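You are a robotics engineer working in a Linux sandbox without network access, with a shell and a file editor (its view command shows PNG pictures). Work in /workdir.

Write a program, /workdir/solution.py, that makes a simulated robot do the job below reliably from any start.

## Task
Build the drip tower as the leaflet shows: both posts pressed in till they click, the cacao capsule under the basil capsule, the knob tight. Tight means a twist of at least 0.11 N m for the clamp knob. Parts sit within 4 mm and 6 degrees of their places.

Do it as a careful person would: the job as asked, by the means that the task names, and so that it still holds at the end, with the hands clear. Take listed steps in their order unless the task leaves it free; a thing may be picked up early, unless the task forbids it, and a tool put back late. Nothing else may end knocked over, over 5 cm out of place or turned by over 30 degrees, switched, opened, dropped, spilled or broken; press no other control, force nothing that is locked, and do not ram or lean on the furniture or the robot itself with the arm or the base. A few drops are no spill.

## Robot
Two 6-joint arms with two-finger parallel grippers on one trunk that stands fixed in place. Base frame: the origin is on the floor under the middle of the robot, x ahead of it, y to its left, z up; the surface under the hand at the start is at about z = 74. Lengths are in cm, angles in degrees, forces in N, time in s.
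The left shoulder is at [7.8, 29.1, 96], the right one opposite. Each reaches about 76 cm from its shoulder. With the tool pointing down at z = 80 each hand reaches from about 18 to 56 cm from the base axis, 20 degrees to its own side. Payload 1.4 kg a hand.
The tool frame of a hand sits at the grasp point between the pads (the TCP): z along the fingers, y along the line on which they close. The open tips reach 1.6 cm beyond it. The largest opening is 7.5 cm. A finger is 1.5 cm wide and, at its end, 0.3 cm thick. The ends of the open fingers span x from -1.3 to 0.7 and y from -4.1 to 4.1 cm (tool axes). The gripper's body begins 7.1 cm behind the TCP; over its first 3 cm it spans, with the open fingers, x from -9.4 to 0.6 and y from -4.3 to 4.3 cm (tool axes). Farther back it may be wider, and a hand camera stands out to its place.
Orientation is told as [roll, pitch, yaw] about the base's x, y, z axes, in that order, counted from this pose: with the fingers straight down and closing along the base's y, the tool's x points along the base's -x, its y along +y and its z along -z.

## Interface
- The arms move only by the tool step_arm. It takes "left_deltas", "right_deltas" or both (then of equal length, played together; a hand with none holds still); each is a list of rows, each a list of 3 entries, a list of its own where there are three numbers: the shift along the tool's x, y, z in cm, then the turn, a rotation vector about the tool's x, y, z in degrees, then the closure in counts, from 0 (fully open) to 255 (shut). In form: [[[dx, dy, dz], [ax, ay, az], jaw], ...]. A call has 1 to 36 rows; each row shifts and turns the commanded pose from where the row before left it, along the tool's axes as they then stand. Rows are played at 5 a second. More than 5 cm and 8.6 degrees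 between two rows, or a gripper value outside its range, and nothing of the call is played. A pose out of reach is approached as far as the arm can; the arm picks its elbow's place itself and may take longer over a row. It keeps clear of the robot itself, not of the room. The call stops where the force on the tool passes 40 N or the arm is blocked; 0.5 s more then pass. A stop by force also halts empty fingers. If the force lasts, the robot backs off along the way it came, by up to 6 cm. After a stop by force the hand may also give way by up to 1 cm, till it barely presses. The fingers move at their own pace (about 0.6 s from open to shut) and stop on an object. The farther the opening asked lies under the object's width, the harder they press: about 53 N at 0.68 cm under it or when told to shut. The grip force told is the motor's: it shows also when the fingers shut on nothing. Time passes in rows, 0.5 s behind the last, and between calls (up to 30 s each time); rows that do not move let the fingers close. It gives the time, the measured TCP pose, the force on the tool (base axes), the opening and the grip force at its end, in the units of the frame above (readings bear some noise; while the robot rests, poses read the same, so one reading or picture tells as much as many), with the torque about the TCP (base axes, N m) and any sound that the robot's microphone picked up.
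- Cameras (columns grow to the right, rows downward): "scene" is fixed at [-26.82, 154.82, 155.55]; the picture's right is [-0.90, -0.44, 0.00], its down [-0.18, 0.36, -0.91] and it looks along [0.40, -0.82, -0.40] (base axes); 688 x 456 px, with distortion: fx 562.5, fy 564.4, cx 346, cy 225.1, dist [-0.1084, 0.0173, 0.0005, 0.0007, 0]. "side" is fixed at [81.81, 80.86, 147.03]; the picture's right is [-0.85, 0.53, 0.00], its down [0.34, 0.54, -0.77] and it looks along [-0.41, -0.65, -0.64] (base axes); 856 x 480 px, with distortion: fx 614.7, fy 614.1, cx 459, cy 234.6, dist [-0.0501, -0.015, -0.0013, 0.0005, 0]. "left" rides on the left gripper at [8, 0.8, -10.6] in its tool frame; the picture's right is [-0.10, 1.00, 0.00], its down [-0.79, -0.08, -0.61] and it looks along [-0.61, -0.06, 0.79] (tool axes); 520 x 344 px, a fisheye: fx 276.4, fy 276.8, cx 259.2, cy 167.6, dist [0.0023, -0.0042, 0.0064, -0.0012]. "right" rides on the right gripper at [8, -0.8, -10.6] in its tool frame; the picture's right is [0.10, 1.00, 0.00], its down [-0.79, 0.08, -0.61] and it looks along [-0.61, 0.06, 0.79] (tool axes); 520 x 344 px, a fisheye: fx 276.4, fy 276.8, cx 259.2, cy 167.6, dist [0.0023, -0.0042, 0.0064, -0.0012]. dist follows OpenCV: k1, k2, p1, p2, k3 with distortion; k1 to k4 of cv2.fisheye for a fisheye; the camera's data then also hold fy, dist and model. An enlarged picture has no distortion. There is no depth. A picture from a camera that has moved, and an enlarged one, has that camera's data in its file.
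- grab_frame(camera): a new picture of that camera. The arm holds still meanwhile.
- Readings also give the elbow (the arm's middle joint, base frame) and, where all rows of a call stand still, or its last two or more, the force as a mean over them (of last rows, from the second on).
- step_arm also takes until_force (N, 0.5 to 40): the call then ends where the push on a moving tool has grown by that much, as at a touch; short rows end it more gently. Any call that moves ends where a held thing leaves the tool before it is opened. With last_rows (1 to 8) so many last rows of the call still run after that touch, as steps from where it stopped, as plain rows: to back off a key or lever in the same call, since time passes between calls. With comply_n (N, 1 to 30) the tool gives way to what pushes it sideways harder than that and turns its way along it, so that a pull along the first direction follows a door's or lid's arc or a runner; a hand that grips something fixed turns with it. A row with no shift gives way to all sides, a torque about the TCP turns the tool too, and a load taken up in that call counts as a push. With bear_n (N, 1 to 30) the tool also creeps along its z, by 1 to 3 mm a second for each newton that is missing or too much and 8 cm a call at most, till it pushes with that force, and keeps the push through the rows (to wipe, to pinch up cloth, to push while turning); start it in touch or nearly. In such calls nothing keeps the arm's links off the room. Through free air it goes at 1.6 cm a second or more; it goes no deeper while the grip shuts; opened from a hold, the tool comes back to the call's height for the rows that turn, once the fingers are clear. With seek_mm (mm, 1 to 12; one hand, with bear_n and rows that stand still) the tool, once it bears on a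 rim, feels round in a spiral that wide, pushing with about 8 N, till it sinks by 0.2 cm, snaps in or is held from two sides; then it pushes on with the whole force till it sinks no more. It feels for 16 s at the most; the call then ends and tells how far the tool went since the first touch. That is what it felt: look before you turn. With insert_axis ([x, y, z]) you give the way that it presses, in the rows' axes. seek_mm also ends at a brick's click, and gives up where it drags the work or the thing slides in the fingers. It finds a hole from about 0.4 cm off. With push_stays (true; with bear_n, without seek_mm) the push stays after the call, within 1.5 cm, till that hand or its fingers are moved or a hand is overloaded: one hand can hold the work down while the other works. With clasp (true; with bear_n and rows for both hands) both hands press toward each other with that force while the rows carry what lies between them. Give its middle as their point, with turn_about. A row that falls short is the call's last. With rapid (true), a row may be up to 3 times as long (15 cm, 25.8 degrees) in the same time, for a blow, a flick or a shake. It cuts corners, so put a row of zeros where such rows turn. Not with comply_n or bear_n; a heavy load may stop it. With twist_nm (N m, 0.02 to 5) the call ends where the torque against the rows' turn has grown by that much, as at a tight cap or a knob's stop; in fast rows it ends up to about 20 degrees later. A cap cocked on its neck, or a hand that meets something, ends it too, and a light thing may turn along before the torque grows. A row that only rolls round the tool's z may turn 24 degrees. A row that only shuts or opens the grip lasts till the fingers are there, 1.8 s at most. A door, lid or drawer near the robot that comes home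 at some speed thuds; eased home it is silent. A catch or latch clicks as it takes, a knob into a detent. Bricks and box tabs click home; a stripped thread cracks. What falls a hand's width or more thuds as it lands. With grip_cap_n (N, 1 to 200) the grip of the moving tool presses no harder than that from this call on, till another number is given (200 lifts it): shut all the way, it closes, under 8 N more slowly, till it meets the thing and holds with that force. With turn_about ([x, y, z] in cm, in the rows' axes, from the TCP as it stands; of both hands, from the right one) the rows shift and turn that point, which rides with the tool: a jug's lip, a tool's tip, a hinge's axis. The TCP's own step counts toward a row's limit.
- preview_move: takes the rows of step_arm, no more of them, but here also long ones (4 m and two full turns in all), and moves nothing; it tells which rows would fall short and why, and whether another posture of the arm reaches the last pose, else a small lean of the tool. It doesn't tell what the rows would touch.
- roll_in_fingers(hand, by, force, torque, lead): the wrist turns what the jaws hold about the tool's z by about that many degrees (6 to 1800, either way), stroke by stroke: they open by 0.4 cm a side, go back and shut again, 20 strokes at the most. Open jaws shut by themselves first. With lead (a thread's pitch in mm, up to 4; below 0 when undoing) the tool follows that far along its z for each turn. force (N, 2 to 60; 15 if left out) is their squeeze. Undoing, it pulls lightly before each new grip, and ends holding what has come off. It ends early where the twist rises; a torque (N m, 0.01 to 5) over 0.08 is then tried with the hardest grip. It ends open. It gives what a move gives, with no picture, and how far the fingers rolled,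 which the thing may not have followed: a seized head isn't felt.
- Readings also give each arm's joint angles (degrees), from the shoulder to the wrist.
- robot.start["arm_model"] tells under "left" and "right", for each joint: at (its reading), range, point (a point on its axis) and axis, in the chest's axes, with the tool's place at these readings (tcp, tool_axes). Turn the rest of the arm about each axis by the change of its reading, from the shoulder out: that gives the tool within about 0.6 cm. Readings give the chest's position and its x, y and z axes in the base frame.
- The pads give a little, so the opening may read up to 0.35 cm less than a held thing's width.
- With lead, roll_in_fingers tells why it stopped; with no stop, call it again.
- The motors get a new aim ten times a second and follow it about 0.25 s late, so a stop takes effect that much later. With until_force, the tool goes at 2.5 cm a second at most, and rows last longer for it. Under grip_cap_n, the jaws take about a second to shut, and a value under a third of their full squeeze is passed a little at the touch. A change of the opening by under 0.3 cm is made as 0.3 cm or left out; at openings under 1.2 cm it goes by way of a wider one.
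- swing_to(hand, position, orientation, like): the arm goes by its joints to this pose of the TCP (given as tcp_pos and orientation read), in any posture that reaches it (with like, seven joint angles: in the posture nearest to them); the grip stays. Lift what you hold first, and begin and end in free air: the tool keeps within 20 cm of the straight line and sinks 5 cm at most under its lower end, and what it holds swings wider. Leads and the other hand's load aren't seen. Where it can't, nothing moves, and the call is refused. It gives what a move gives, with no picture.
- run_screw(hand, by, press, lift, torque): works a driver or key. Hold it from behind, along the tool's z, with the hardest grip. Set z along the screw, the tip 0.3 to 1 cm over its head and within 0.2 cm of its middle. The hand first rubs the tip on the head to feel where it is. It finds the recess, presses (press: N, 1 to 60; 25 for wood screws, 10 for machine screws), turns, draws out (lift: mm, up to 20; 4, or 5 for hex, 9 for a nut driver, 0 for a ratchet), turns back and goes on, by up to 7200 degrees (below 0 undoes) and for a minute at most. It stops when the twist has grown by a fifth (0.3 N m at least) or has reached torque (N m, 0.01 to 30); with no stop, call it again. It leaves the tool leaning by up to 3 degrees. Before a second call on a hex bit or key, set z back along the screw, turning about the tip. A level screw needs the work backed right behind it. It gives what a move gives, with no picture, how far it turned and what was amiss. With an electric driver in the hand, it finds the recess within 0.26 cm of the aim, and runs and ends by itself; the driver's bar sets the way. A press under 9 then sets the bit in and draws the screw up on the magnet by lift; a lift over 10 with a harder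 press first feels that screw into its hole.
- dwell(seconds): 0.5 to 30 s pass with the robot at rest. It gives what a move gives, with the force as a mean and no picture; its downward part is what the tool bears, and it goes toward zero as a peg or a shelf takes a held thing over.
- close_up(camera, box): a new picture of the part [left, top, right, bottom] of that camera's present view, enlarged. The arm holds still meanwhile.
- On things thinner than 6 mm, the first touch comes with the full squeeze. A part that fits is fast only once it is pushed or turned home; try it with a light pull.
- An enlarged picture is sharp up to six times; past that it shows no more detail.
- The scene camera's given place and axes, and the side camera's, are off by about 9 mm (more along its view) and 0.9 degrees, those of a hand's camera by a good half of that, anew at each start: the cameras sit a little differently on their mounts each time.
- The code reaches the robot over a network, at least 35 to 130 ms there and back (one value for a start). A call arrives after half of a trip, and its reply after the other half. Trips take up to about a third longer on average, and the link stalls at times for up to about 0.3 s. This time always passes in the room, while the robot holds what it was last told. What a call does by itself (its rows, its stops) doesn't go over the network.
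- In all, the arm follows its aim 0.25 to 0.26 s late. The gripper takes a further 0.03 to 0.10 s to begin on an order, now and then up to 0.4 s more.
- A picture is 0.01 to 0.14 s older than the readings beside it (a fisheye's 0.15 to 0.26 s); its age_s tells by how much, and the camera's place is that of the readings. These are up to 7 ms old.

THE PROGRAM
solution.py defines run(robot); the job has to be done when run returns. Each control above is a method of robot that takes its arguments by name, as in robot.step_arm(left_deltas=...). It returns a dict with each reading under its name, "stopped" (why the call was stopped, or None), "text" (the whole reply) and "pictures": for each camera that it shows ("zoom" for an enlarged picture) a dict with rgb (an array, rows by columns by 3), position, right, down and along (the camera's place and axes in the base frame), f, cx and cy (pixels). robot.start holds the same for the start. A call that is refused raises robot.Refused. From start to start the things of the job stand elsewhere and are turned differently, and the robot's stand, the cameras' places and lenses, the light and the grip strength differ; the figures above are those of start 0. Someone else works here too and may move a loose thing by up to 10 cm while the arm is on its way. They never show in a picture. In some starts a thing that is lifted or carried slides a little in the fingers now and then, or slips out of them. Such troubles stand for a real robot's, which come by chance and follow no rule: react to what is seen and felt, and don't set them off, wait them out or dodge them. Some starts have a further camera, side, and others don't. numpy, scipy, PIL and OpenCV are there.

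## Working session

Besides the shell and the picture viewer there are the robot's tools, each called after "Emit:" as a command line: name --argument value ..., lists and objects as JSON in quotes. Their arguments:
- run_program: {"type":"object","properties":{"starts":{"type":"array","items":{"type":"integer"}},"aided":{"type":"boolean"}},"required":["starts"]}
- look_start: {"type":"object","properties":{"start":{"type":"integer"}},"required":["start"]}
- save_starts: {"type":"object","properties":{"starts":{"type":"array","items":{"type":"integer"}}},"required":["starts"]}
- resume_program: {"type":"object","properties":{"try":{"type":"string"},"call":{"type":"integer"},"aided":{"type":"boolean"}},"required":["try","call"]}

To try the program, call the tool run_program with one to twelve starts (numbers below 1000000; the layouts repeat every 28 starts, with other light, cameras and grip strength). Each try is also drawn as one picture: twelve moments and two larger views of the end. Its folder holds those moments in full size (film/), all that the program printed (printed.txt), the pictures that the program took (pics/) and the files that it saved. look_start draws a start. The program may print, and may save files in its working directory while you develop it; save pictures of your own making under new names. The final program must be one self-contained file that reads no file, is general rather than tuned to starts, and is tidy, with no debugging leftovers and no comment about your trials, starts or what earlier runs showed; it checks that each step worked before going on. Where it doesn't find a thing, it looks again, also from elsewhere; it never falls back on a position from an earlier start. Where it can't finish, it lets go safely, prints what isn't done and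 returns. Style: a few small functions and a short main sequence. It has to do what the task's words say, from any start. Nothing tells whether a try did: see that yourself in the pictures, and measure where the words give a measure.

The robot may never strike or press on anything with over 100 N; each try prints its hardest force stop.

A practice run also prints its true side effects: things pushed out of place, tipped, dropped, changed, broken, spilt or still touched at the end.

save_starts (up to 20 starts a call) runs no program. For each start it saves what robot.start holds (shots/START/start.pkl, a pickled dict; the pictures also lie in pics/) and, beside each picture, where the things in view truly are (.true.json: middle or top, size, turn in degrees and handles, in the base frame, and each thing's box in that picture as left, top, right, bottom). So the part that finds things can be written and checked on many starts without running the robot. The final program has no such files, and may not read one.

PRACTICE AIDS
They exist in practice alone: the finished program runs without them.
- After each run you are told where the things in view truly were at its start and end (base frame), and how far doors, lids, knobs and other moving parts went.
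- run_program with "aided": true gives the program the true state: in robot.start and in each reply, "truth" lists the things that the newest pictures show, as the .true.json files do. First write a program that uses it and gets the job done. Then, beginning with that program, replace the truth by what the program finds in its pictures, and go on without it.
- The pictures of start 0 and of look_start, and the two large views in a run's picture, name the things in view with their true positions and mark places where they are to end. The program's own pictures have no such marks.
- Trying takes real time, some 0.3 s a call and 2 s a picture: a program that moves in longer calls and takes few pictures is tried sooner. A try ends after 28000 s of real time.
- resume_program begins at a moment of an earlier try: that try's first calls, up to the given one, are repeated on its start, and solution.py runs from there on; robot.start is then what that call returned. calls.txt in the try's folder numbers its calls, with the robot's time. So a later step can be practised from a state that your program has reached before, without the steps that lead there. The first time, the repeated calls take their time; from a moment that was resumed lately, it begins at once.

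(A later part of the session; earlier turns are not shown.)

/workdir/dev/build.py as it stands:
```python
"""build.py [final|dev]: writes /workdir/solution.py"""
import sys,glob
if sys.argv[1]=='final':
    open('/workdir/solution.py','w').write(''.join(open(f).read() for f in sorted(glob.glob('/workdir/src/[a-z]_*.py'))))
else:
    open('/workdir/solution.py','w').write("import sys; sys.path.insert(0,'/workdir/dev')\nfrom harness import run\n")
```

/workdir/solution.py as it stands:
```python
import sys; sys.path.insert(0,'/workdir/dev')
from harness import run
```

```bash
cd /workdir; cat src/l_pull.py src/m_build.py src/z_main.py
```

```text
# ---------------------------------------------------------------- pulling a flat thing nearer with the shut fingertips

TIP_CORNERS = corners(1.4, .56, 1.47)


def fingertip(T):
    """The lowest point of the shut fingertips."""
    points = apply(T, TIP_CORNERS)
    weights = np.exp(-(points[..., Z:] - points[..., Z:].min(-2, keepdims=True)) / .05)
    return (points * weights).sum(-2) / weights.sum(-2)


def touches():
    """Tool poses, also rolled ones, with the shut fingertips resting on the origin."""
    azimuths, tilts, rolls = (a.ravel() for a in np.mgrid[-90:91:10, 10:71:5, -100:101:25])
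    tools = pointing(azimuths, tilts) @ turn(Z, rolls)
    return shift(*-fingertip(tools).T) @ tools


def catches(thing, direction):
    """Where the fingertips can catch the thing: each point, the way from there to the touch, and the longest stroke."""
    if thing.name in (SMALL_ARM, LARGE_ARM) and lean(thing.pose) < 10:
        hoop, collar = apply(thing.pose, np.array([[ARM_REACH, 0, .3], [0, 0, 1.4]]))
        rim = hoop + (thing.shape.solids[1].bore - .3) * direction + .65 * UP
        return [(hoop + 1.1 * direction, 0, 6), (collar + .3 * direction, 0, 3), (rim, 0, 3)]
    skin = apply(thing.pose, thing.shape.skin)
    edge = np.r_[thing.middle[:2], TABLE + .6] - ((thing.middle - skin) @ direction).max() * direction
    hole = np.r_[thing.middle[:2], skin[:, Z].max()] - .3 * direction
    return [(edge - gap * direction, gap, 6) for gap in (1, 2.3)] + [(hole, 0, 2)]


def plan_pull(scene, thing, move):
    """How the fingertips can make most of the move: its worth, the arm, the tool's pose and the stroke."""
    direction, plans = move / norm(move), []
    for arm, (point, gap, longest) in itertools.product(scene.arms, catches(thing, direction)):
        starts = shift(*point) @ touches()
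        tools = shift(*np.outer(direction, np.arange(round(min(norm(move), longest)) + 1)))[:, None] @ starts
        q = arm.joints_for(np.concatenate([tools[:1] @ shift(z=-5), shift(z=1.2) @ tools[:1], tools]))
        usable = np.minimum.accumulate(joint_room(q) > 3)
        if gap and usable[2].any():
            usable[2, usable[2]] = clearance(arm.balls(q[2, usable[2]], 0), [(thing.shape, thing.pose)], False) > .1
        if usable[4].any():
            balls = arm.balls(q[usable], 0)
            usable[usable] = (clearance(balls, scene.furniture([thing]), False) > .8) & (over_table(balls) > .1)
            lengths = np.minimum.accumulate(usable).sum(0) - 3
            worth = lengths * (lengths > 1) / (1 + ((180 - lean(starts)) / 50) ** 2 + 4 / joint_room(q[2]).clip(1))
            plans.append((worth.max(), arm, starts[worth.argmax()], (lengths[worth.argmax()] + gap) * direction))
    return max(plans, key=lambda plan: plan[0], default=[0])


def pull(thing, arm, T, move):
    """Lays the fingertips into or behind the thing and draws them by move, with no more force than it takes."""
    offset, direction, force, gone = T[:3, 3] - thing.middle, move / norm(move), 0, 0
    arm.other.park()
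    arm.opening = 0
    arm.travel(T @ shift(z=-5))
    sight(arm, thing, spread(.15, .02, .3, 1))
    T = pose(T[:3, :3], thing.middle + offset)
    start, press = fingertip(T), 3 * (fingertip(T)[Z] > TABLE + .8)
    arm.aim(shift(z=1.2) @ T)
    arm.push(T, arm.load(start, (0, 0, -press)), .3)
    for _ in range(16):
        load = arm.load(fingertip(arm.pose), force * direction - [0, 0, press + .2 * force])
        arm.push(shift(*min(gone + 1, norm(move)) * direction) @ T, load, 1.5)
        before, made = gone, fingertip(arm.pose) - start
        gone = max(made @ direction, gone)
        force = max(force + np.clip(2.5 - 3 * (gone - before), -2, 2), 0)
        if gone > norm(move) - .5 or force > 10 or abs(made[Z]) > .9:
            break
    arm.relax()
    arm.slide(shift(z=2) @ arm.pose)
    arm.opening = FULL_OPENING
    arm.slide(arm.pose @ shift(z=-5))
    thing.T = shift(*.7 * gone * direction) @ thing.T
    sight(arm, thing, spread(.3 + gone / 6, 0, 0, 2 + gone))


def pull_nearer(scene, thing, grips):
    """Slides a flat thing toward where it can be taken."""
    obstacles, options = scene.furniture([thing]), []
    for azimuth in np.radians(range(90, 271, 15)):
        moves = np.outer(np.arange(13), [np.cos(azimuth), np.sin(azimuth), 0])
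        poses = shift(*moves.T) @ thing.pose
        gaps = clearance(carry(poses, as_balls(thing.shape.skin)), obstacles, False)
        for length in range(3, np.minimum.accumulate(gaps >= min(gaps[0], 1.2)).sum(), 3):
            ways = ways_to_take(scene, thing, grips, obstacles, poses[length])
            distance = min(norm((poses[length] - arm.root.T)[:2, 3]) for arm in scene.arms)
            options.append((min([12] + [way.cost for way in ways]) + length / 6 + distance / 4, moves[length]))
    for _, move in sorted(options, key=lambda option: option[0]):
        worth, *plan = plan_pull(scene, thing, move)
        if worth > 0:
            return pull(thing, *plan)
    raise Trouble(f'the {thing.name} is out of reach')


# ---------------------------------------------------------------- building the tower

# x and z: the seat on the support; entry and release: how far over its seat the part begins to go in, and is let go
Step = namedtuple('Step', 'name support x z entry release')
LEAFLET = [
    Step(FLASK, BASE, RECESS_X, 2.4, .6, 0), Step(FUNNEL, FLASK, 0, 5.6, .9, 0),
    Step(LONG_POST, BASE, SOCKET_X, .94, 2.06, 0), Step(SMALL_ARM, LONG_POST, 0, 13.57, 1.62, 0),
    Step(SHORT_POST, LONG_POST, 0, 13.2, 2, 0), Step(GLASS, SMALL_ARM, ARM_REACH, -2.42, 2.5, 0),
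    Step(FILTER, GLASS, 0, 1.3, 5.6, 0), Step(CACAO, FILTER, 0, .44, 6.8, 4.55), Step(BASIL, FILTER, 0, 2.58, 4.67, 2.4),
    Step(SPREADER, GLASS, 0, 6.3, 2.15, 0), Step(LARGE_ARM, SHORT_POST, 0, 10.35, 1.45, 0),
    Step(KNOB, SHORT_POST, 0, 11.94, 1.15, .7), Step(RESERVOIR, LARGE_ARM, ARM_REACH, -2.22, 2.3, 0),
    Step(LID, RESERVOIR, 0, 6.8, .6, 0), Step(NEEDLE, LID, 0, -4.8, 6.4, 0)]
UNFASTENED = {LONG_POST: .9, SHORT_POST: .9, KNOB: .9}  # how high these may stand till they are pressed or screwed home
HOVER = .45
SUPPORTS = {step.name: step.support for step in LEAFLET}
ROUND_PLAY, POST_PLAY, ARM_PLAY = spread(.05, .02, .25, 0), spread(.02, .02, .3, .5), spread(.03, .03, 1, 1.5)
PLAYS = {BASE: spread(.05, 0, 0, .3), LONG_POST: POST_PLAY, SHORT_POST: POST_PLAY, SMALL_ARM: ARM_PLAY, LARGE_ARM: ARM_PLAY}


def stack(name):
    """The part and all that bears it, down to the base."""
    return [name] + (stack(SUPPORTS[name]) if name in SUPPORTS else [])


def jostle(scene, names, much=1):
    """Each of these parts of the tower may have shifted in its seat, along with all that it bears."""
    for name in names:
        load = [part for part in scene.tower if name in stack(part.name)]
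        scene.belief.shake(load, scene[name].pose, much * PLAYS.get(name, ROUND_PLAY))


def seat(scene, step):
    """Where the part belongs: on its support, and turned as the base is."""
    support = scene[step.support]
    if support.shape.symmetry > 4:
        return support.pose @ turn(Z, heading(scene[BASE].pose) - heading(support.pose)) @ shift(step.x, 0, step.z)
    turns = support.pose @ alike(support.shape)
    return turns[np.abs(wrap(heading(turns) - heading(scene[BASE].pose))).argmin()] @ shift(step.x, 0, step.z)


def mouth(scene, step):
    return (seat(scene, step) @ shift(z=step.entry))[:3, 3]


def in_seat(scene, step, high=0):
    thing = scene[step.name]
    miss = inv(seat(scene, step)) @ thing.pose
    turned = thing.shape.symmetry < 24 and abs(wrap(heading(miss), 360 / thing.shape.symmetry)) > 6
    return norm(miss[:2, 3]) < .4 and abs(miss[Z, 3]) < .35 + high and lean(miss) < 6 and not turned


def stands_in_seat(scene, step):
    """Whether the part is in its seat, but for being pressed or screwed home."""
    return in_seat(scene, step, UNFASTENED.get(step.name, 0))


def look_from_both_sides(scene, step, point, thorough=False):
    """Returns whether the part showed, and whether its support did or else the parts that hide the support."""
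    part, support = scene[step.name], scene[step.support]
    looks = [look(arm, point, 5, [support, part], thorough) for arm in scene.arms]
    seen = {thing for fits in looks for thing in fits if is_seen(thing, fits[thing])}
    covered = all(fits[support].count < 25 for fits in looks) and not seen.isdisjoint(scene.built)
    return part in seen, support in seen or covered


def line_up(arm, step, spin):
    """Brings the held part right over its seat, by looking from both sides."""
    scene, thing, doubt = arm.scene, arm.held, SLIP
    for attempt in range(5):
        thing.shake(doubt)
        jostle(scene, stack(step.support), doubt[0] / SLIP[0])
        seen = look_from_both_sides(scene, step, mouth(scene, step) + [0, 0, 1], bool(doubt[0] > SLIP[0]))
        if not all(seen) and doubt[0] > SLIP[0]:
            raise Lost(scene[step.support] if seen[0] else thing)
        doubt = SLIP / 6 if all(seen) else 4 * SLIP
        P = seat(scene, step) @ shift(z=step.entry + HOVER) @ spin
        miss = between(thing.pose, P)
        if all(seen) and attempt and norm(miss[:2]) < .08 and norm(miss[3:]) < 1.5 * DEG:
            return
        if all(seen):
            arm.drop_to(P @ inv(thing.T), thing.T[:3, 3])


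def insert(arm, step):
    """Sets the held part into its seat; where it catches on the rim, lifts it and lines it up anew."""
    scene, thing = arm.scene, arm.held
    rise = max(rise_from(scene, thing, seat(scene, step)) + .5, step.entry + 1.5)
    spin = best_turn(arm, thing, seat(scene, step) @ shift(z=step.release), rise - step.release)
    arm.travel(seat(scene, step) @ shift(z=rise) @ spin @ inv(thing.T))
    arm.aim(seat(scene, step) @ shift(z=step.entry + 1.2) @ spin @ inv(thing.T), .5)
    point = mouth(scene, step)
    arm.other.opening = FULL_OPENING
    arm.other.travel(viewpoint(arm.other, point, [thing, scene[step.support]], [point - arm.camera[:3, 3]]))
    is_post = thing.shape.symmetry == 4
    for _ in range(4):
        line_up(arm, step, spin)
        P = seat(scene, step) @ shift(z=step.release) @ spin
        if lower(arm, P, P[:3, Z], 12 if is_post else 6, 0 if step.name in CAPSULES else 3) < (1.1 if is_post else .4):
            return
        arm.slide(P @ shift(z=step.entry + 1.2 - step.release) @ inv(thing.T), .5)
    raise Trouble(f'the {thing.name} does not go in')


def shows_at_seat(scene, step, P):
    """Looks for the part at about P; if it does not show in its seat, also from other places."""
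    thing, support, sights = scene[step.name], scene[step.support], []
    place, doubt = inv(support.pose) @ P, spread(.1, .2, 1.5, 1.5) / (1 + (step.name in CAPSULES))
    for attempt in (1, 2, 3):
        jostle(scene, stack(step.support), attempt)
        thing.put(support.pose @ place, attempt * doubt, like=support)
        if look_from_both_sides(scene, step, thing.middle)[0] and (attempt == 3 or stands_in_seat(scene, step)):
            return True
        for arm in scene.arms if attempt < 3 else ():
            sights.append(thing.middle - arm.camera[:3, 3])
            with suppress(Trouble):
                arm.travel(viewpoint(arm, thing.middle, [thing], sights, tilt=15))
    scene.forget(thing)
    return False


def carry_to_seat(scene, step):
    """Sets the part into its seat, or first moves it to where it can be taken in the right way."""
    thing = scene[step.name]
    ways = ways_to_take(scene, thing, GRIPS[step.name][1], scene.furniture([thing]))
    P = seat(scene, step)
    grasp = plan_transfer(scene, thing, ways, P @ shift(z=step.release))
    if not ways and norm((thing.pose - P)[:3, 3]) < 1.5:
        raise Lost(thing)
    if not grasp or burden(scene, thing):
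        return set_aside(scene, thing)
    take(thing, grasp)
    insert(grasp.arm, step)
    let_go(grasp.arm, grasp.width)
    if not shows_at_seat(scene, step, seat(scene, step) if step.name in CAPSULES else thing.pose):
        raise Lost(thing)


def press_home(scene, step):
    """Takes the post that stands in its socket and presses it down, harder and harder, till it clicks."""
    post = scene[step.name]
    ways = ways_to_take(scene, post, GRIPS[step.name][1], scene.furniture([post]))
    if not ways:
        raise Trouble(f'the {post.name} cannot be reached')
    arm = ways[0].arm
    reach_for(post, ways[0])
    close_on(post, ways[0], 60)
    arm.relax()
    for force in range(9, 40, 3):
        if not scene.clicked:
            arm.push(arm.pose, arm.load(post.middle, -force * post.pose[:3, Z]), .5)
    let_go(arm, ways[0].width)
    sight(arm, post, spread(.1, .2, 1, 1))
    if not scene.clicked:
        raise Trouble(f'the {post.name} does not click')


KNOB_HOLD = shift(z=1.14) @ pinch(45)
KNOB_WIDTH, KNOB_PITCH, KNOB_SQUEEZE, KNOB_TWIST = 3, .125, 40, .22


def widest_swing(scene, knob):
    """The arm that can swing farthest round the knob, and the ends of that swing as turns of KNOB_HOLD."""
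    angles, swings = np.arange(-150, 151, 2) - heading(knob.pose), []
    for arm in scene.arms:
        q = arm.joints_for(knob.pose @ turn(Z, angles) @ KNOB_HOLD)
        usable = joint_room(q) > 8
        usable[usable] = clearance(arm.balls(q[usable], opening_for(KNOB_WIDTH)), scene.furniture([knob])) > .3
        swings.append((arm, angles[usable]))
    arm, angles = max(swings, key=lambda swing: len(swing[1]))
    if len(angles) < 15:
        raise Trouble('the knob cannot be reached')
    return arm, angles[0], angles[-1]


def swing(arm, knob, start, end, press=0, **options):
    """Swings the hand round the knob. Returns the turn at which it got to, and whether the twist stopped it."""
    q = arm.reach(knob.pose @ turn(Z, start + (end - start) * eased(abs(end - start) / 6)) @ KNOB_HOLD)
    try:
        arm.play(q + arm.load(knob.middle, (0, 0, -press), q=q), **options)
    except Stopped as stop:
        if 'torque' not in str(stop):
            raise
        return end + wrap(heading(inv(knob.pose) @ arm.pose @ inv(KNOB_HOLD)) - end), True
    return end, False


def screw_tight(scene, step):
    """Turns the knob down its stud, stroke by stroke, till it resists three strokes running."""
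    knob, resisted = scene[KNOB], 0
    arm, low, high = widest_swing(scene, knob)
    angle = (low + high) / 2
    grasp = Grasp(0, arm, turn(Z, angle) @ KNOB_HOLD, KNOB_WIDTH)
    reach_for(knob, grasp)
    for _ in range(int(3600 / (high - low))):
        start, _ = swing(arm, knob, angle, (low + high) / 2 if resisted else high)
        close_on(knob, grasp, KNOB_SQUEEZE)
        angle, stopped = swing(arm, knob, start, low, 3, twist_nm=KNOB_TWIST)
        arm.relax()
        arm.set_opening(opening_for(KNOB_WIDTH))
        gap = (inv(seat(scene, step)) @ knob.pose)[Z, 3]
        knob.T = knob.T @ shift(z=-np.clip(gap, 0, KNOB_PITCH * (start - angle) / 360))
        resisted = resisted + 1 if stopped else 0
        if resisted == 3:
            break
    swing(arm, knob, angle, (low + high) / 2)
    let_go(arm, KNOB_WIDTH)
    sight(arm, knob, spread(.05, .3, 1, 1))
    if resisted < 3:
        raise Trouble('the knob does not get tight')


# ---------------------------------------------------------------- the job

def explore(scene):
    """Surveys the table, and searches for what has not shown."""
    for stray in (0, 1, 1):
        if not scene[BASE].known:
            learn_scene(scene, survey_all(scene, stray))
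    if not scene[BASE].known:
        raise Trouble('the base cannot be found')
    for thing in sorted(scene.things.values(), key=lambda thing: thing.name not in RACKS):
        with suppress(Trouble):
            if not thing.known:
                search(scene, thing)


def find_again(scene, step, thing):
    """A part that was lost over its seat may have fallen in."""
    P = seat(scene, step) @ shift(z=step.release * (step.name == KNOB))
    if not (thing.name == step.name and norm((thing.pose - P)[:2, 3]) < 3 and shows_at_seat(scene, step, P)):
        scene.lost = None
        search(scene, thing)


def advance(scene, step):
    """Makes the next move toward having this step of the leaflet done."""
    thing = scene[step.name]
    if missing := [other for other in (scene[BASE], scene.lost, thing) if other and not other.known]:
        return find_again(scene, step, missing[0])
    if not scene.built and not base_is_near(scene):
        return bring_base_nearer(scene)
    if not stands_in_seat(scene, step):
        return carry_to_seat(scene, step)
    if step.name == KNOB:
        screw_tight(scene, step)
    elif step.name in UNFASTENED and not scene.clicked:
        press_home(scene, step)
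    if in_seat(scene, step):
        scene.built.append(thing)
        if thing.shape.symmetry > 4:
            thing.put(seat(scene, step), ROUND_PLAY, like=scene[step.support])


def persist(scene, step):
    """Goes on till the step is done, and gets the hands clear after each move that fails."""
    failures, failed = 0, False
    for _ in range(40):
        try:
            clear_hands(scene) if failed else advance(scene, step)
            failed = False
        except Trouble as trouble:
            print(f'{step.name}: {trouble}')
            failures, failed = failures + 1, True
            if isinstance(trouble, Lost) and scene.built and trouble.thing in scene.tower:
                jostle(scene, [BASE], 20)
            elif isinstance(trouble, Lost) and not trouble.thing.holder:
                scene.forget(trouble.thing)
        if scene[step.name] in scene.built:
            return
        if failures > 8:
            break
    raise Trouble(f'the {step.name} could not be built in')


def build(scene):
    for step in LEAFLET[len(scene.built):]:
        persist(scene, step)


def withdraw(scene):
    """Leaves both hands empty and clear of the tower."""
    with suppress(Trouble):
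        clear_hands(scene)
    for arm in scene.arms:
        with suppress(Trouble):
            if arm.held:
                lower(arm, shift(z=TABLE - apply(arm.held.pose, arm.held.shape.skin)[:, Z].min()) @ arm.held.pose, UP, 3)
        with suppress(Trouble):
            if not arm.opening:
                let_go(arm, arm.width)
            arm.park()


def run(robot):
    scene = Scene()
    for name in ('left', 'right'):
        Arm(robot, scene, name)
    try:
        explore(scene)
        build(scene)
    except Trouble as trouble:
        print(f'Giving up, as {trouble}. Not done:', ', '.join(step.name for step in LEAFLET[len(scene.built):]))
    withdraw(scene)
```

```bash
cd /workdir/dev; export OMP_NUM_THREADS=1 OPENBLAS_NUM_THREADS=1; cat dry.py; cat t42.py; (python dry.py $(seq 0 9) > /workdir/tmp/dryA.txt 2>&1 &) ; python dry.py $(seq 10 19) > /workdir/tmp/dryB.txt 2>&1; sleep 20; cut -c1-260 /workdir/tmp/dryA.txt /workdir/tmp/dryB.txt
```

```text
"""planning only: perfect robot, no vision"""
from off import *
import traceback,os
class Fake:
    Refused=KeyError
    def __init__(s,start): s.start=start; s.n=0
def setup(n):
    st=pickle.load(open(f'/workdir/shots/{n}/start.pkl','rb')); sc=Scene(); R=Fake(st); arms=[Arm(R,sc,k) for k in('left','right')]; tr=truth(n)
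    for k,t in tr.items():
        T=tpose(t)
        if k==RESERVOIR and t['tilt']>5:
            near=min((x for x in tr if x!=k),key=lambda x:norm(np.subtract(tr[x]['centre'],t['centre']))); d=np.subtract(tr[near]['centre'],t['centre'])
            W=turn(Z,np.degrees(np.arctan2(d[1],d[0])) if t['tilt']<50 else float(os.environ.get('YAW',200)))@turn(Y,t['tilt']); T=shift(*(np.array(t['centre'])-apply(W,SHAPES[k].bounds[0]))[:2],74-apply(W,SHAPES[k].skin)[:,2].min())@W
        sc[k].put(T,np.zeros(6))
    d=np.subtract(tr[NEEDLE]['centre'],tr[LONG_POST]['centre'])
    sc[POST_RACK].put(shift(*tr[SHORT_POST]['centre'][:2],74)@turn(Z,np.degrees(np.arctan2(d[1],d[0]))),np.zeros(6))
    sc[FUNNEL_RACK].put(shift(*tr[FUNNEL]['centre'][:2],74)@turn(Z,tr[FUNNEL]['yaw']),np.zeros(6))
    for a in arms: a.q=a.command=a.joints_for(a.home)
    return sc
def play(s,path,**k):
    s.robot.n+=1; s.command=path[-1]; s.q=path[-1]-s.bias; s.width=s.opening if s.opening>0 else s.want
    if k.get('twist_nm'): s.scene[KNOB].T=seat(s.scene,LEAFLET[11]); raise Stopped('torque')
Arm.rest=lambda s,t:None
Arm.play=play
SL=Arm.slide; Arm.slide=lambda s,T,step=1,load=0:(SL(s,T,step),setattr(s.scene,'clicked',s.scene.clicked or np.any(load)))
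PU=Arm.push; Arm.push=lambda s,T,load,step=1:(PU(s,T,0*load,step),setattr(s.scene,'clicked',True))
m.is_wedged=lambda *a:False; m.look=lambda *a:{}
m.sight=lambda *a:None; m.look_from_both_sides=lambda *a:(True,True)
out=[]
m.shows_at_seat=lambda sc,st,P:(sc[st.name].put(seat(sc,st),np.zeros(6)),True)[1]
m.print=lambda *a:out[-1:]==['!!'+' '.join(a)] or out.append('!!'+' '.join(a))
PD=m.put_down

m.lower=lambda a,P,*x:(a.slide(P@inv(a.held.T)),0)[1]
def wrapf(name,f):
    g=getattr(m,name)
    def w(*a,**k): f(*a,**k); return g(*a,**k)
    setattr(m,name,w)
def ft(th,g):
    out.append(f"{th.name.split()[0 if th.name in(CACAO,BASIL,LONG_POST,SHORT_POST,SMALL_ARM,LARGE_ARM) else -1][:5]}:{g.arm.name[0]}{180-lean(g.T):.0f}({g.cost:.0f})")
wrapf('take',ft); wrapf('reach_for',lambda t,g:setattr(g.arm,'want',g.width)); wrapf('put_down',lambda a,P:out.append(f'>({P[0,3]:.0f},{P[1,3]:.0f})')); wrapf('drag',lambda b,h,w:(setattr(h.arm,'want',h.width),out.append(f'drag:{h.arm.name[0]}{180-lean(h.T):.0f}w{h.width}x{len(w)}{w[-1].round()}')))
wrapf('pull',lambda t,a,T,mv:(setattr(a,'want',0),out.append(f'PULL:{t.name.split()[-1]}:{a.name[0]}{180-lean(T):.0f}{mv[:2].round(1)}')))
m.search=lambda sc,t:setattr(t,'known',True)
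if __name__=='__main__':
  for n in map(int,sys.argv[1:]):
    sc=setup(n); out.clear(); t=time.time()
    try:
        m.build(sc); m.withdraw(sc)
    except Trouble as e: out.append('FAIL '+str(e)+' @'+'/'.join(f.name for f in traceback.extract_tb(e.__traceback__)[3:]))
    print(n,f'{time.time()-t:.0f}s',*out,flush=True)
from dry import *
import harness as H
for run,ck in [a.split(':') for a in sys.argv[1:]]:
    sc=H.restore(m,glob.glob(f'/workdir/runs/{run}/ck_{ck}_*.pkl')[0],Fake(None)); out.clear(); t=time.time()
    for a in sc.arms: a.bias=np.zeros(6); a.q=a.command
    try: m.build(sc); m.withdraw(sc)
    except Trouble as e: out.append('FAIL '+str(e))
    print(run,ck,f'{time.time()-t:.0f}s',*out,flush=True)
0 15s small:r15(1) >(48,-29) large:r20(4) >(45,-44) drag:l10w2.8x25[ 39.  -4. 181.] flask:l20(1) funne:l25(1) long:r40(3) small:r20(2) short:r35(3) glass:l25(2) filte:l50(5) cacao:r20(2) basil:l25(2) sprea:l25(2) large:r30(3) knob:r35(2) reser:l30(2) lid:l35(3
1 16s small:r15(1) >(42,-38) large:r15(2) >(51,-17) drag:l15w2.8x16[ 39.  -4. 181.] flask:l20(1) funne:l50(4) long:r35(2) small:r20(2) short:r40(3) glass:l25(2) filte:l25(2) cacao:r20(2) basil:r25(2) sprea:l25(2) large:r30(3) knob:l40(2) reser:l30(2) lid:l35(2
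2 17s small:r15(1) >(42,-26) drag:r20w2.8x24[ 39.  -4. 182.] flask:l20(1) funne:l25(1) long:r50(4) small:r20(2) short:r50(4) glass:l45(4) filte:l25(2) cacao:r20(2) basil:r20(2) sprea:l25(2) large:r35(7) !!large ring arm: there is no free way for the right arm 
3 15s drag:r10w2.8x22[ 41.  -0. 172.] flask:r25(1) funne:l20(1) long:r20(2) small:r10(2) >(45,-44) small:r25(2) short:r35(3) glass:l30(1) filte:l30(2) cacao:l25(2) basil:l25(2) sprea:l20(2) large:r0(4) >(48,-44) large:r40(4) knob:l40(3) reser:l30(2) lid:l30(3)
4 16s small:r10(2) >(45,-41) drag:l15w2.8x20[ 39.  -3. 182.] flask:l20(1) funne:l20(1) long:r55(6) small:r20(2) short:r50(4) glass:l35(2) filte:l25(2) cacao:r20(2) basil:r25(2) sprea:r25(2) !!drip spreader: there is no free way for the right arm sprea:l20(2) l
5 10s drag:l15w2.8x24[ 40.  -4. 179.] flask:l15(1) funne:l20(1) long:r50(4) small:r15(4) short:r35(3) glass:l35(2) filte:l25(2) cacao:r25(2) basil:r25(2) sprea:r25(2) large:r15(2) >(48,-20) large:r35(3) knob:r35(2) reser:l40(2) lid:l35(2) needl:r40(4)
6 19s knob:r15(1) >(43,-38) flask:r15(1) >(34,-44) drag:l10w2.8x17[ 40.  -1. 177.] flask:r15(1) funne:l20(1) long:r20(2) small:r15(5) short:r30(3) glass:l30(2) filte:l25(2) cacao:r30(4) basil:r25(2) sprea:l20(2) large:r35(4) knob:r35(2) reser:l30(2) lid:r35(2)
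7 22s basil:r10(1) >(34,-20) small:l10(5) >(45,43) filte:l20(1) >(43,19) drag:l50w4.28x17[ 58.   8. 325.] drag:l30w2.8x10[ 51.   3. 300.] drag:l20w2.8x21[ 42.  -2. 211.] drag:r10w2.8x8[ 38.  -3. 180.] flask:l15(1) funne:l20(1) long:r45(3) small:l25(2) short:r3
8 15s small:r10(2) >(42,-19) filte:l20(1) >(43,40) drag:r20w2.8x19[ 40.  -4. 179.] flask:r20(1) funne:l30(2) long:r30(2) small:r20(2) short:r30(2) glass:l25(2) filte:l25(2) cacao:r40(3) basil:r20(2) sprea:l25(2) large:r30(3) knob:r35(2) reser:l35(2) lid:l35(3)
9 15s basil:r20(1) >(43,-20) drag:l0w2.8x18[ 37.  -1. 177.] flask:l10(2) funne:l20(1) long:r40(4) small:r10(2) >(48,-35) small:r20(2) short:r30(3) glass:l25(2) filte:l25(2) cacao:r20(2) basil:r20(2) sprea:l20(2) large:l35(7) >(45,39) large:l35(3) knob:r35(2) r
10 19s flask:l15(1) >(34,16) small:r15(2) >(42,-23) drag:r35w5.08x15[52. -3. 58.] drag:r20w2.8x19[ 44.  -7. 137.] drag:l15w2.8x11[ 39.  -5. 182.] flask:l15(1) funne:l25(1) long:r60(6) small:r20(2) short:r50(4) glass:l30(2) filte:l25(2) cacao:r25(2) basil:r20(2
11 24s sprea:r15(1) >(43,-32) small:r10(2) >(45,-44) drag:l15w2.8x18[ 44.   3. 215.] drag:r15w2.8x14[ 39.  -2. 183.] flask:l15(1) funne:l35(2) long:r35(2) small:r20(2) short:r30(2) glass:l25(2) filte:l40(3) cacao:r20(2) basil:r25(2) sprea:r20(2) PULL:arm:l50[-
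12 17s flask:l15(1) >(43,43) large:r10(3) >(48,-38) drag:l10w2.8x31[ 39.  -3. 182.] flask:l20(1) funne:l25(1) long:r35(2) small:l20(3) short:r35(2) glass:l30(2) filte:l25(2) cacao:r20(2) basil:r20(2) sprea:l20(2) large:r30(3) knob:r35(2) reser:l30(2) lid:r45(4
13 14s filte:l20(1) >(40,46) drag:l10w2.8x20[ 39.  -2. 180.] flask:l15(1) funne:l40(3) long:r30(2) small:r25(2) short:r30(2) glass:l50(4) filte:l25(2) cacao:r25(2) basil:r45(4) sprea:l25(2) large:r35(3) knob:r35(2) reser:l50(6) lid:r35(2) needl:r40(4)
14 15s large:r5(2) >(45,-38) drag:r20w2.8x19[ 39.  -4. 181.] flask:l20(1) funne:l20(1) long:r25(2) small:r5(3) >(45,-17) small:r20(2) short:r30(2) glass:l20(2) filte:l30(2) cacao:r20(2) basil:r20(3) reser:l30(1) >(55,39) sprea:l25(2) large:r30(3) knob:r35(2) r
15 16s small:r20(2) >(45,-44) lid:l15(1) >(40,22) drag:l10w2.8x26[ 39.  -3. 180.] flask:l10(1) funne:l20(1) long:r50(4) small:r20(2) short:r45(4) glass:l40(2) filte:l40(3) cacao:r25(2) basil:r20(2) sprea:l25(2) large:r35(4) knob:r35(3) reser:l30(2) lid:l35(3) 
16 18s small:r20(2) >(45,-20) large:r15(2) >(57,-32) drag:l10w2.8x27[ 35.  -2. 203.] drag:r5w2.8x8[ 37.  -2. 181.] flask:r20(1) funne:l20(1) long:r30(2) small:r20(2) short:r30(2) glass:l30(2) filte:l20(3) cacao:l35(3) basil:r20(2) sprea:l20(2) large:r35(3) kno
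17 15s drag:l15w2.8x19[ 40.   0. 207.] drag:r10w2.8x7[ 40.  -2. 181.] flask:r20(1) funne:l25(1) long:r35(2) small:r20(3) short:r30(2) glass:l35(2) filte:l25(2) cacao:r20(2) basil:r20(2) sprea:l25(2) large:r10(2) >(48,-20) large:r35(3) knob:r35(3) reser:l30(2) 
18 14s cacao:l15(1) >(40,13) drag:r15w2.8x21[ 39.  -3. 181.] flask:l20(1) funne:l40(2) long:r35(3) small:r15(4) short:r30(2) glass:l50(3) filte:r25(2) cacao:l25(2) basil:r20(2) sprea:l20(2) large:r30(5) knob:r35(2) reser:l35(2) lid:l35(2) needl:r40(4)
19 19s drag:r5w2.8x25[ 39.  -4. 178.] flask:l20(1) funne:l25(1) long:r40(3) small:r20(2) short:r30(2) glass:r30(2) filte:l25(2) cacao:r20(2) basil:r30(3) PULL:spreader:l50[-2.  0.] PULL:spreader:l45[-1.4  1.4] PULL:spreader:l45[-1.9 -0.5] PULL:spreader:l55[-6.
```

```bash
cd /workdir/dev; export OMP_NUM_THREADS=1 OPENBLAS_NUM_THREADS=1; grep -h -E 'FAIL|!!' /workdir/tmp/dryA.txt /workdir/tmp/dryB.txt | sed -E 's/^([0-9]+) .*(!!.*)/\1 \2/' | cut -c1-300; grep -c . /workdir/tmp/dryA.txt /workdir/tmp/dryB.txt; grep -L 'needl' /workdir/tmp/dry?.txt; ls /workdir/shots; python t42.py 030_start15:196 030_start3:636 | cut -c1-700; cd ..; python dev/build.py final; python -m pyflakes solution.py 2>&1 | head; awk 'length>130' solution.py | wc -l; python -c "import solution"; cp solution.py /workdir/tmp/final_v1.py
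```

```text
2 !!large ring arm: there is no free way for the right arm large:r35(10) >(48,-20) large:r30(3) knob:r35(2) reser:l30(2) lid:l35(2) needl:r50(4)
4 !!drip spreader: there is no free way for the right arm sprea:l20(2) large:r35(3) knob:l45(3) reser:l30(2) lid:r35(2) needl:r45(4)
/workdir/tmp/dryA.txt:10
/workdir/tmp/dryB.txt:10
0
1
10
11
12
13
14
15
16
17
18
19
2
3
4
5
6
7
8
9
030_start15 196 11s flask:l10(1) funne:l25(1) long:r50(4) small:l25(2) short:r40(3) glass:l40(3) filte:l45(3) cacao:r20(2) basil:r20(2) sprea:l25(2) large:r40(5) knob:r30(3) reser:l30(2) lid:r35(2) needl:r45(4)
030_start3 636 10s short:r80(3) >(36,-50) short:r55(7) glass:l25(1) filte:l30(2) cacao:l20(2) basil:l25(2) sprea:r20(2) large:r0(4) >(45,-44) large:r30(5) knob:l45(3) reser:l30(2) lid:l30(3) needl:r40(4)
python3.13: No module named pyflakes
0
```

```bash
cd /workdir; wc -l solution.py; cmp solution.py tmp/final_v1.py && echo same; echo '{"truth":1}' > dev/cfg.json; df -h /workdir | tail -1; du -sh runs
```

```text
2482 solution.py
same
/dev/vda        252G   19G   63G  24% /
18G	runs
```

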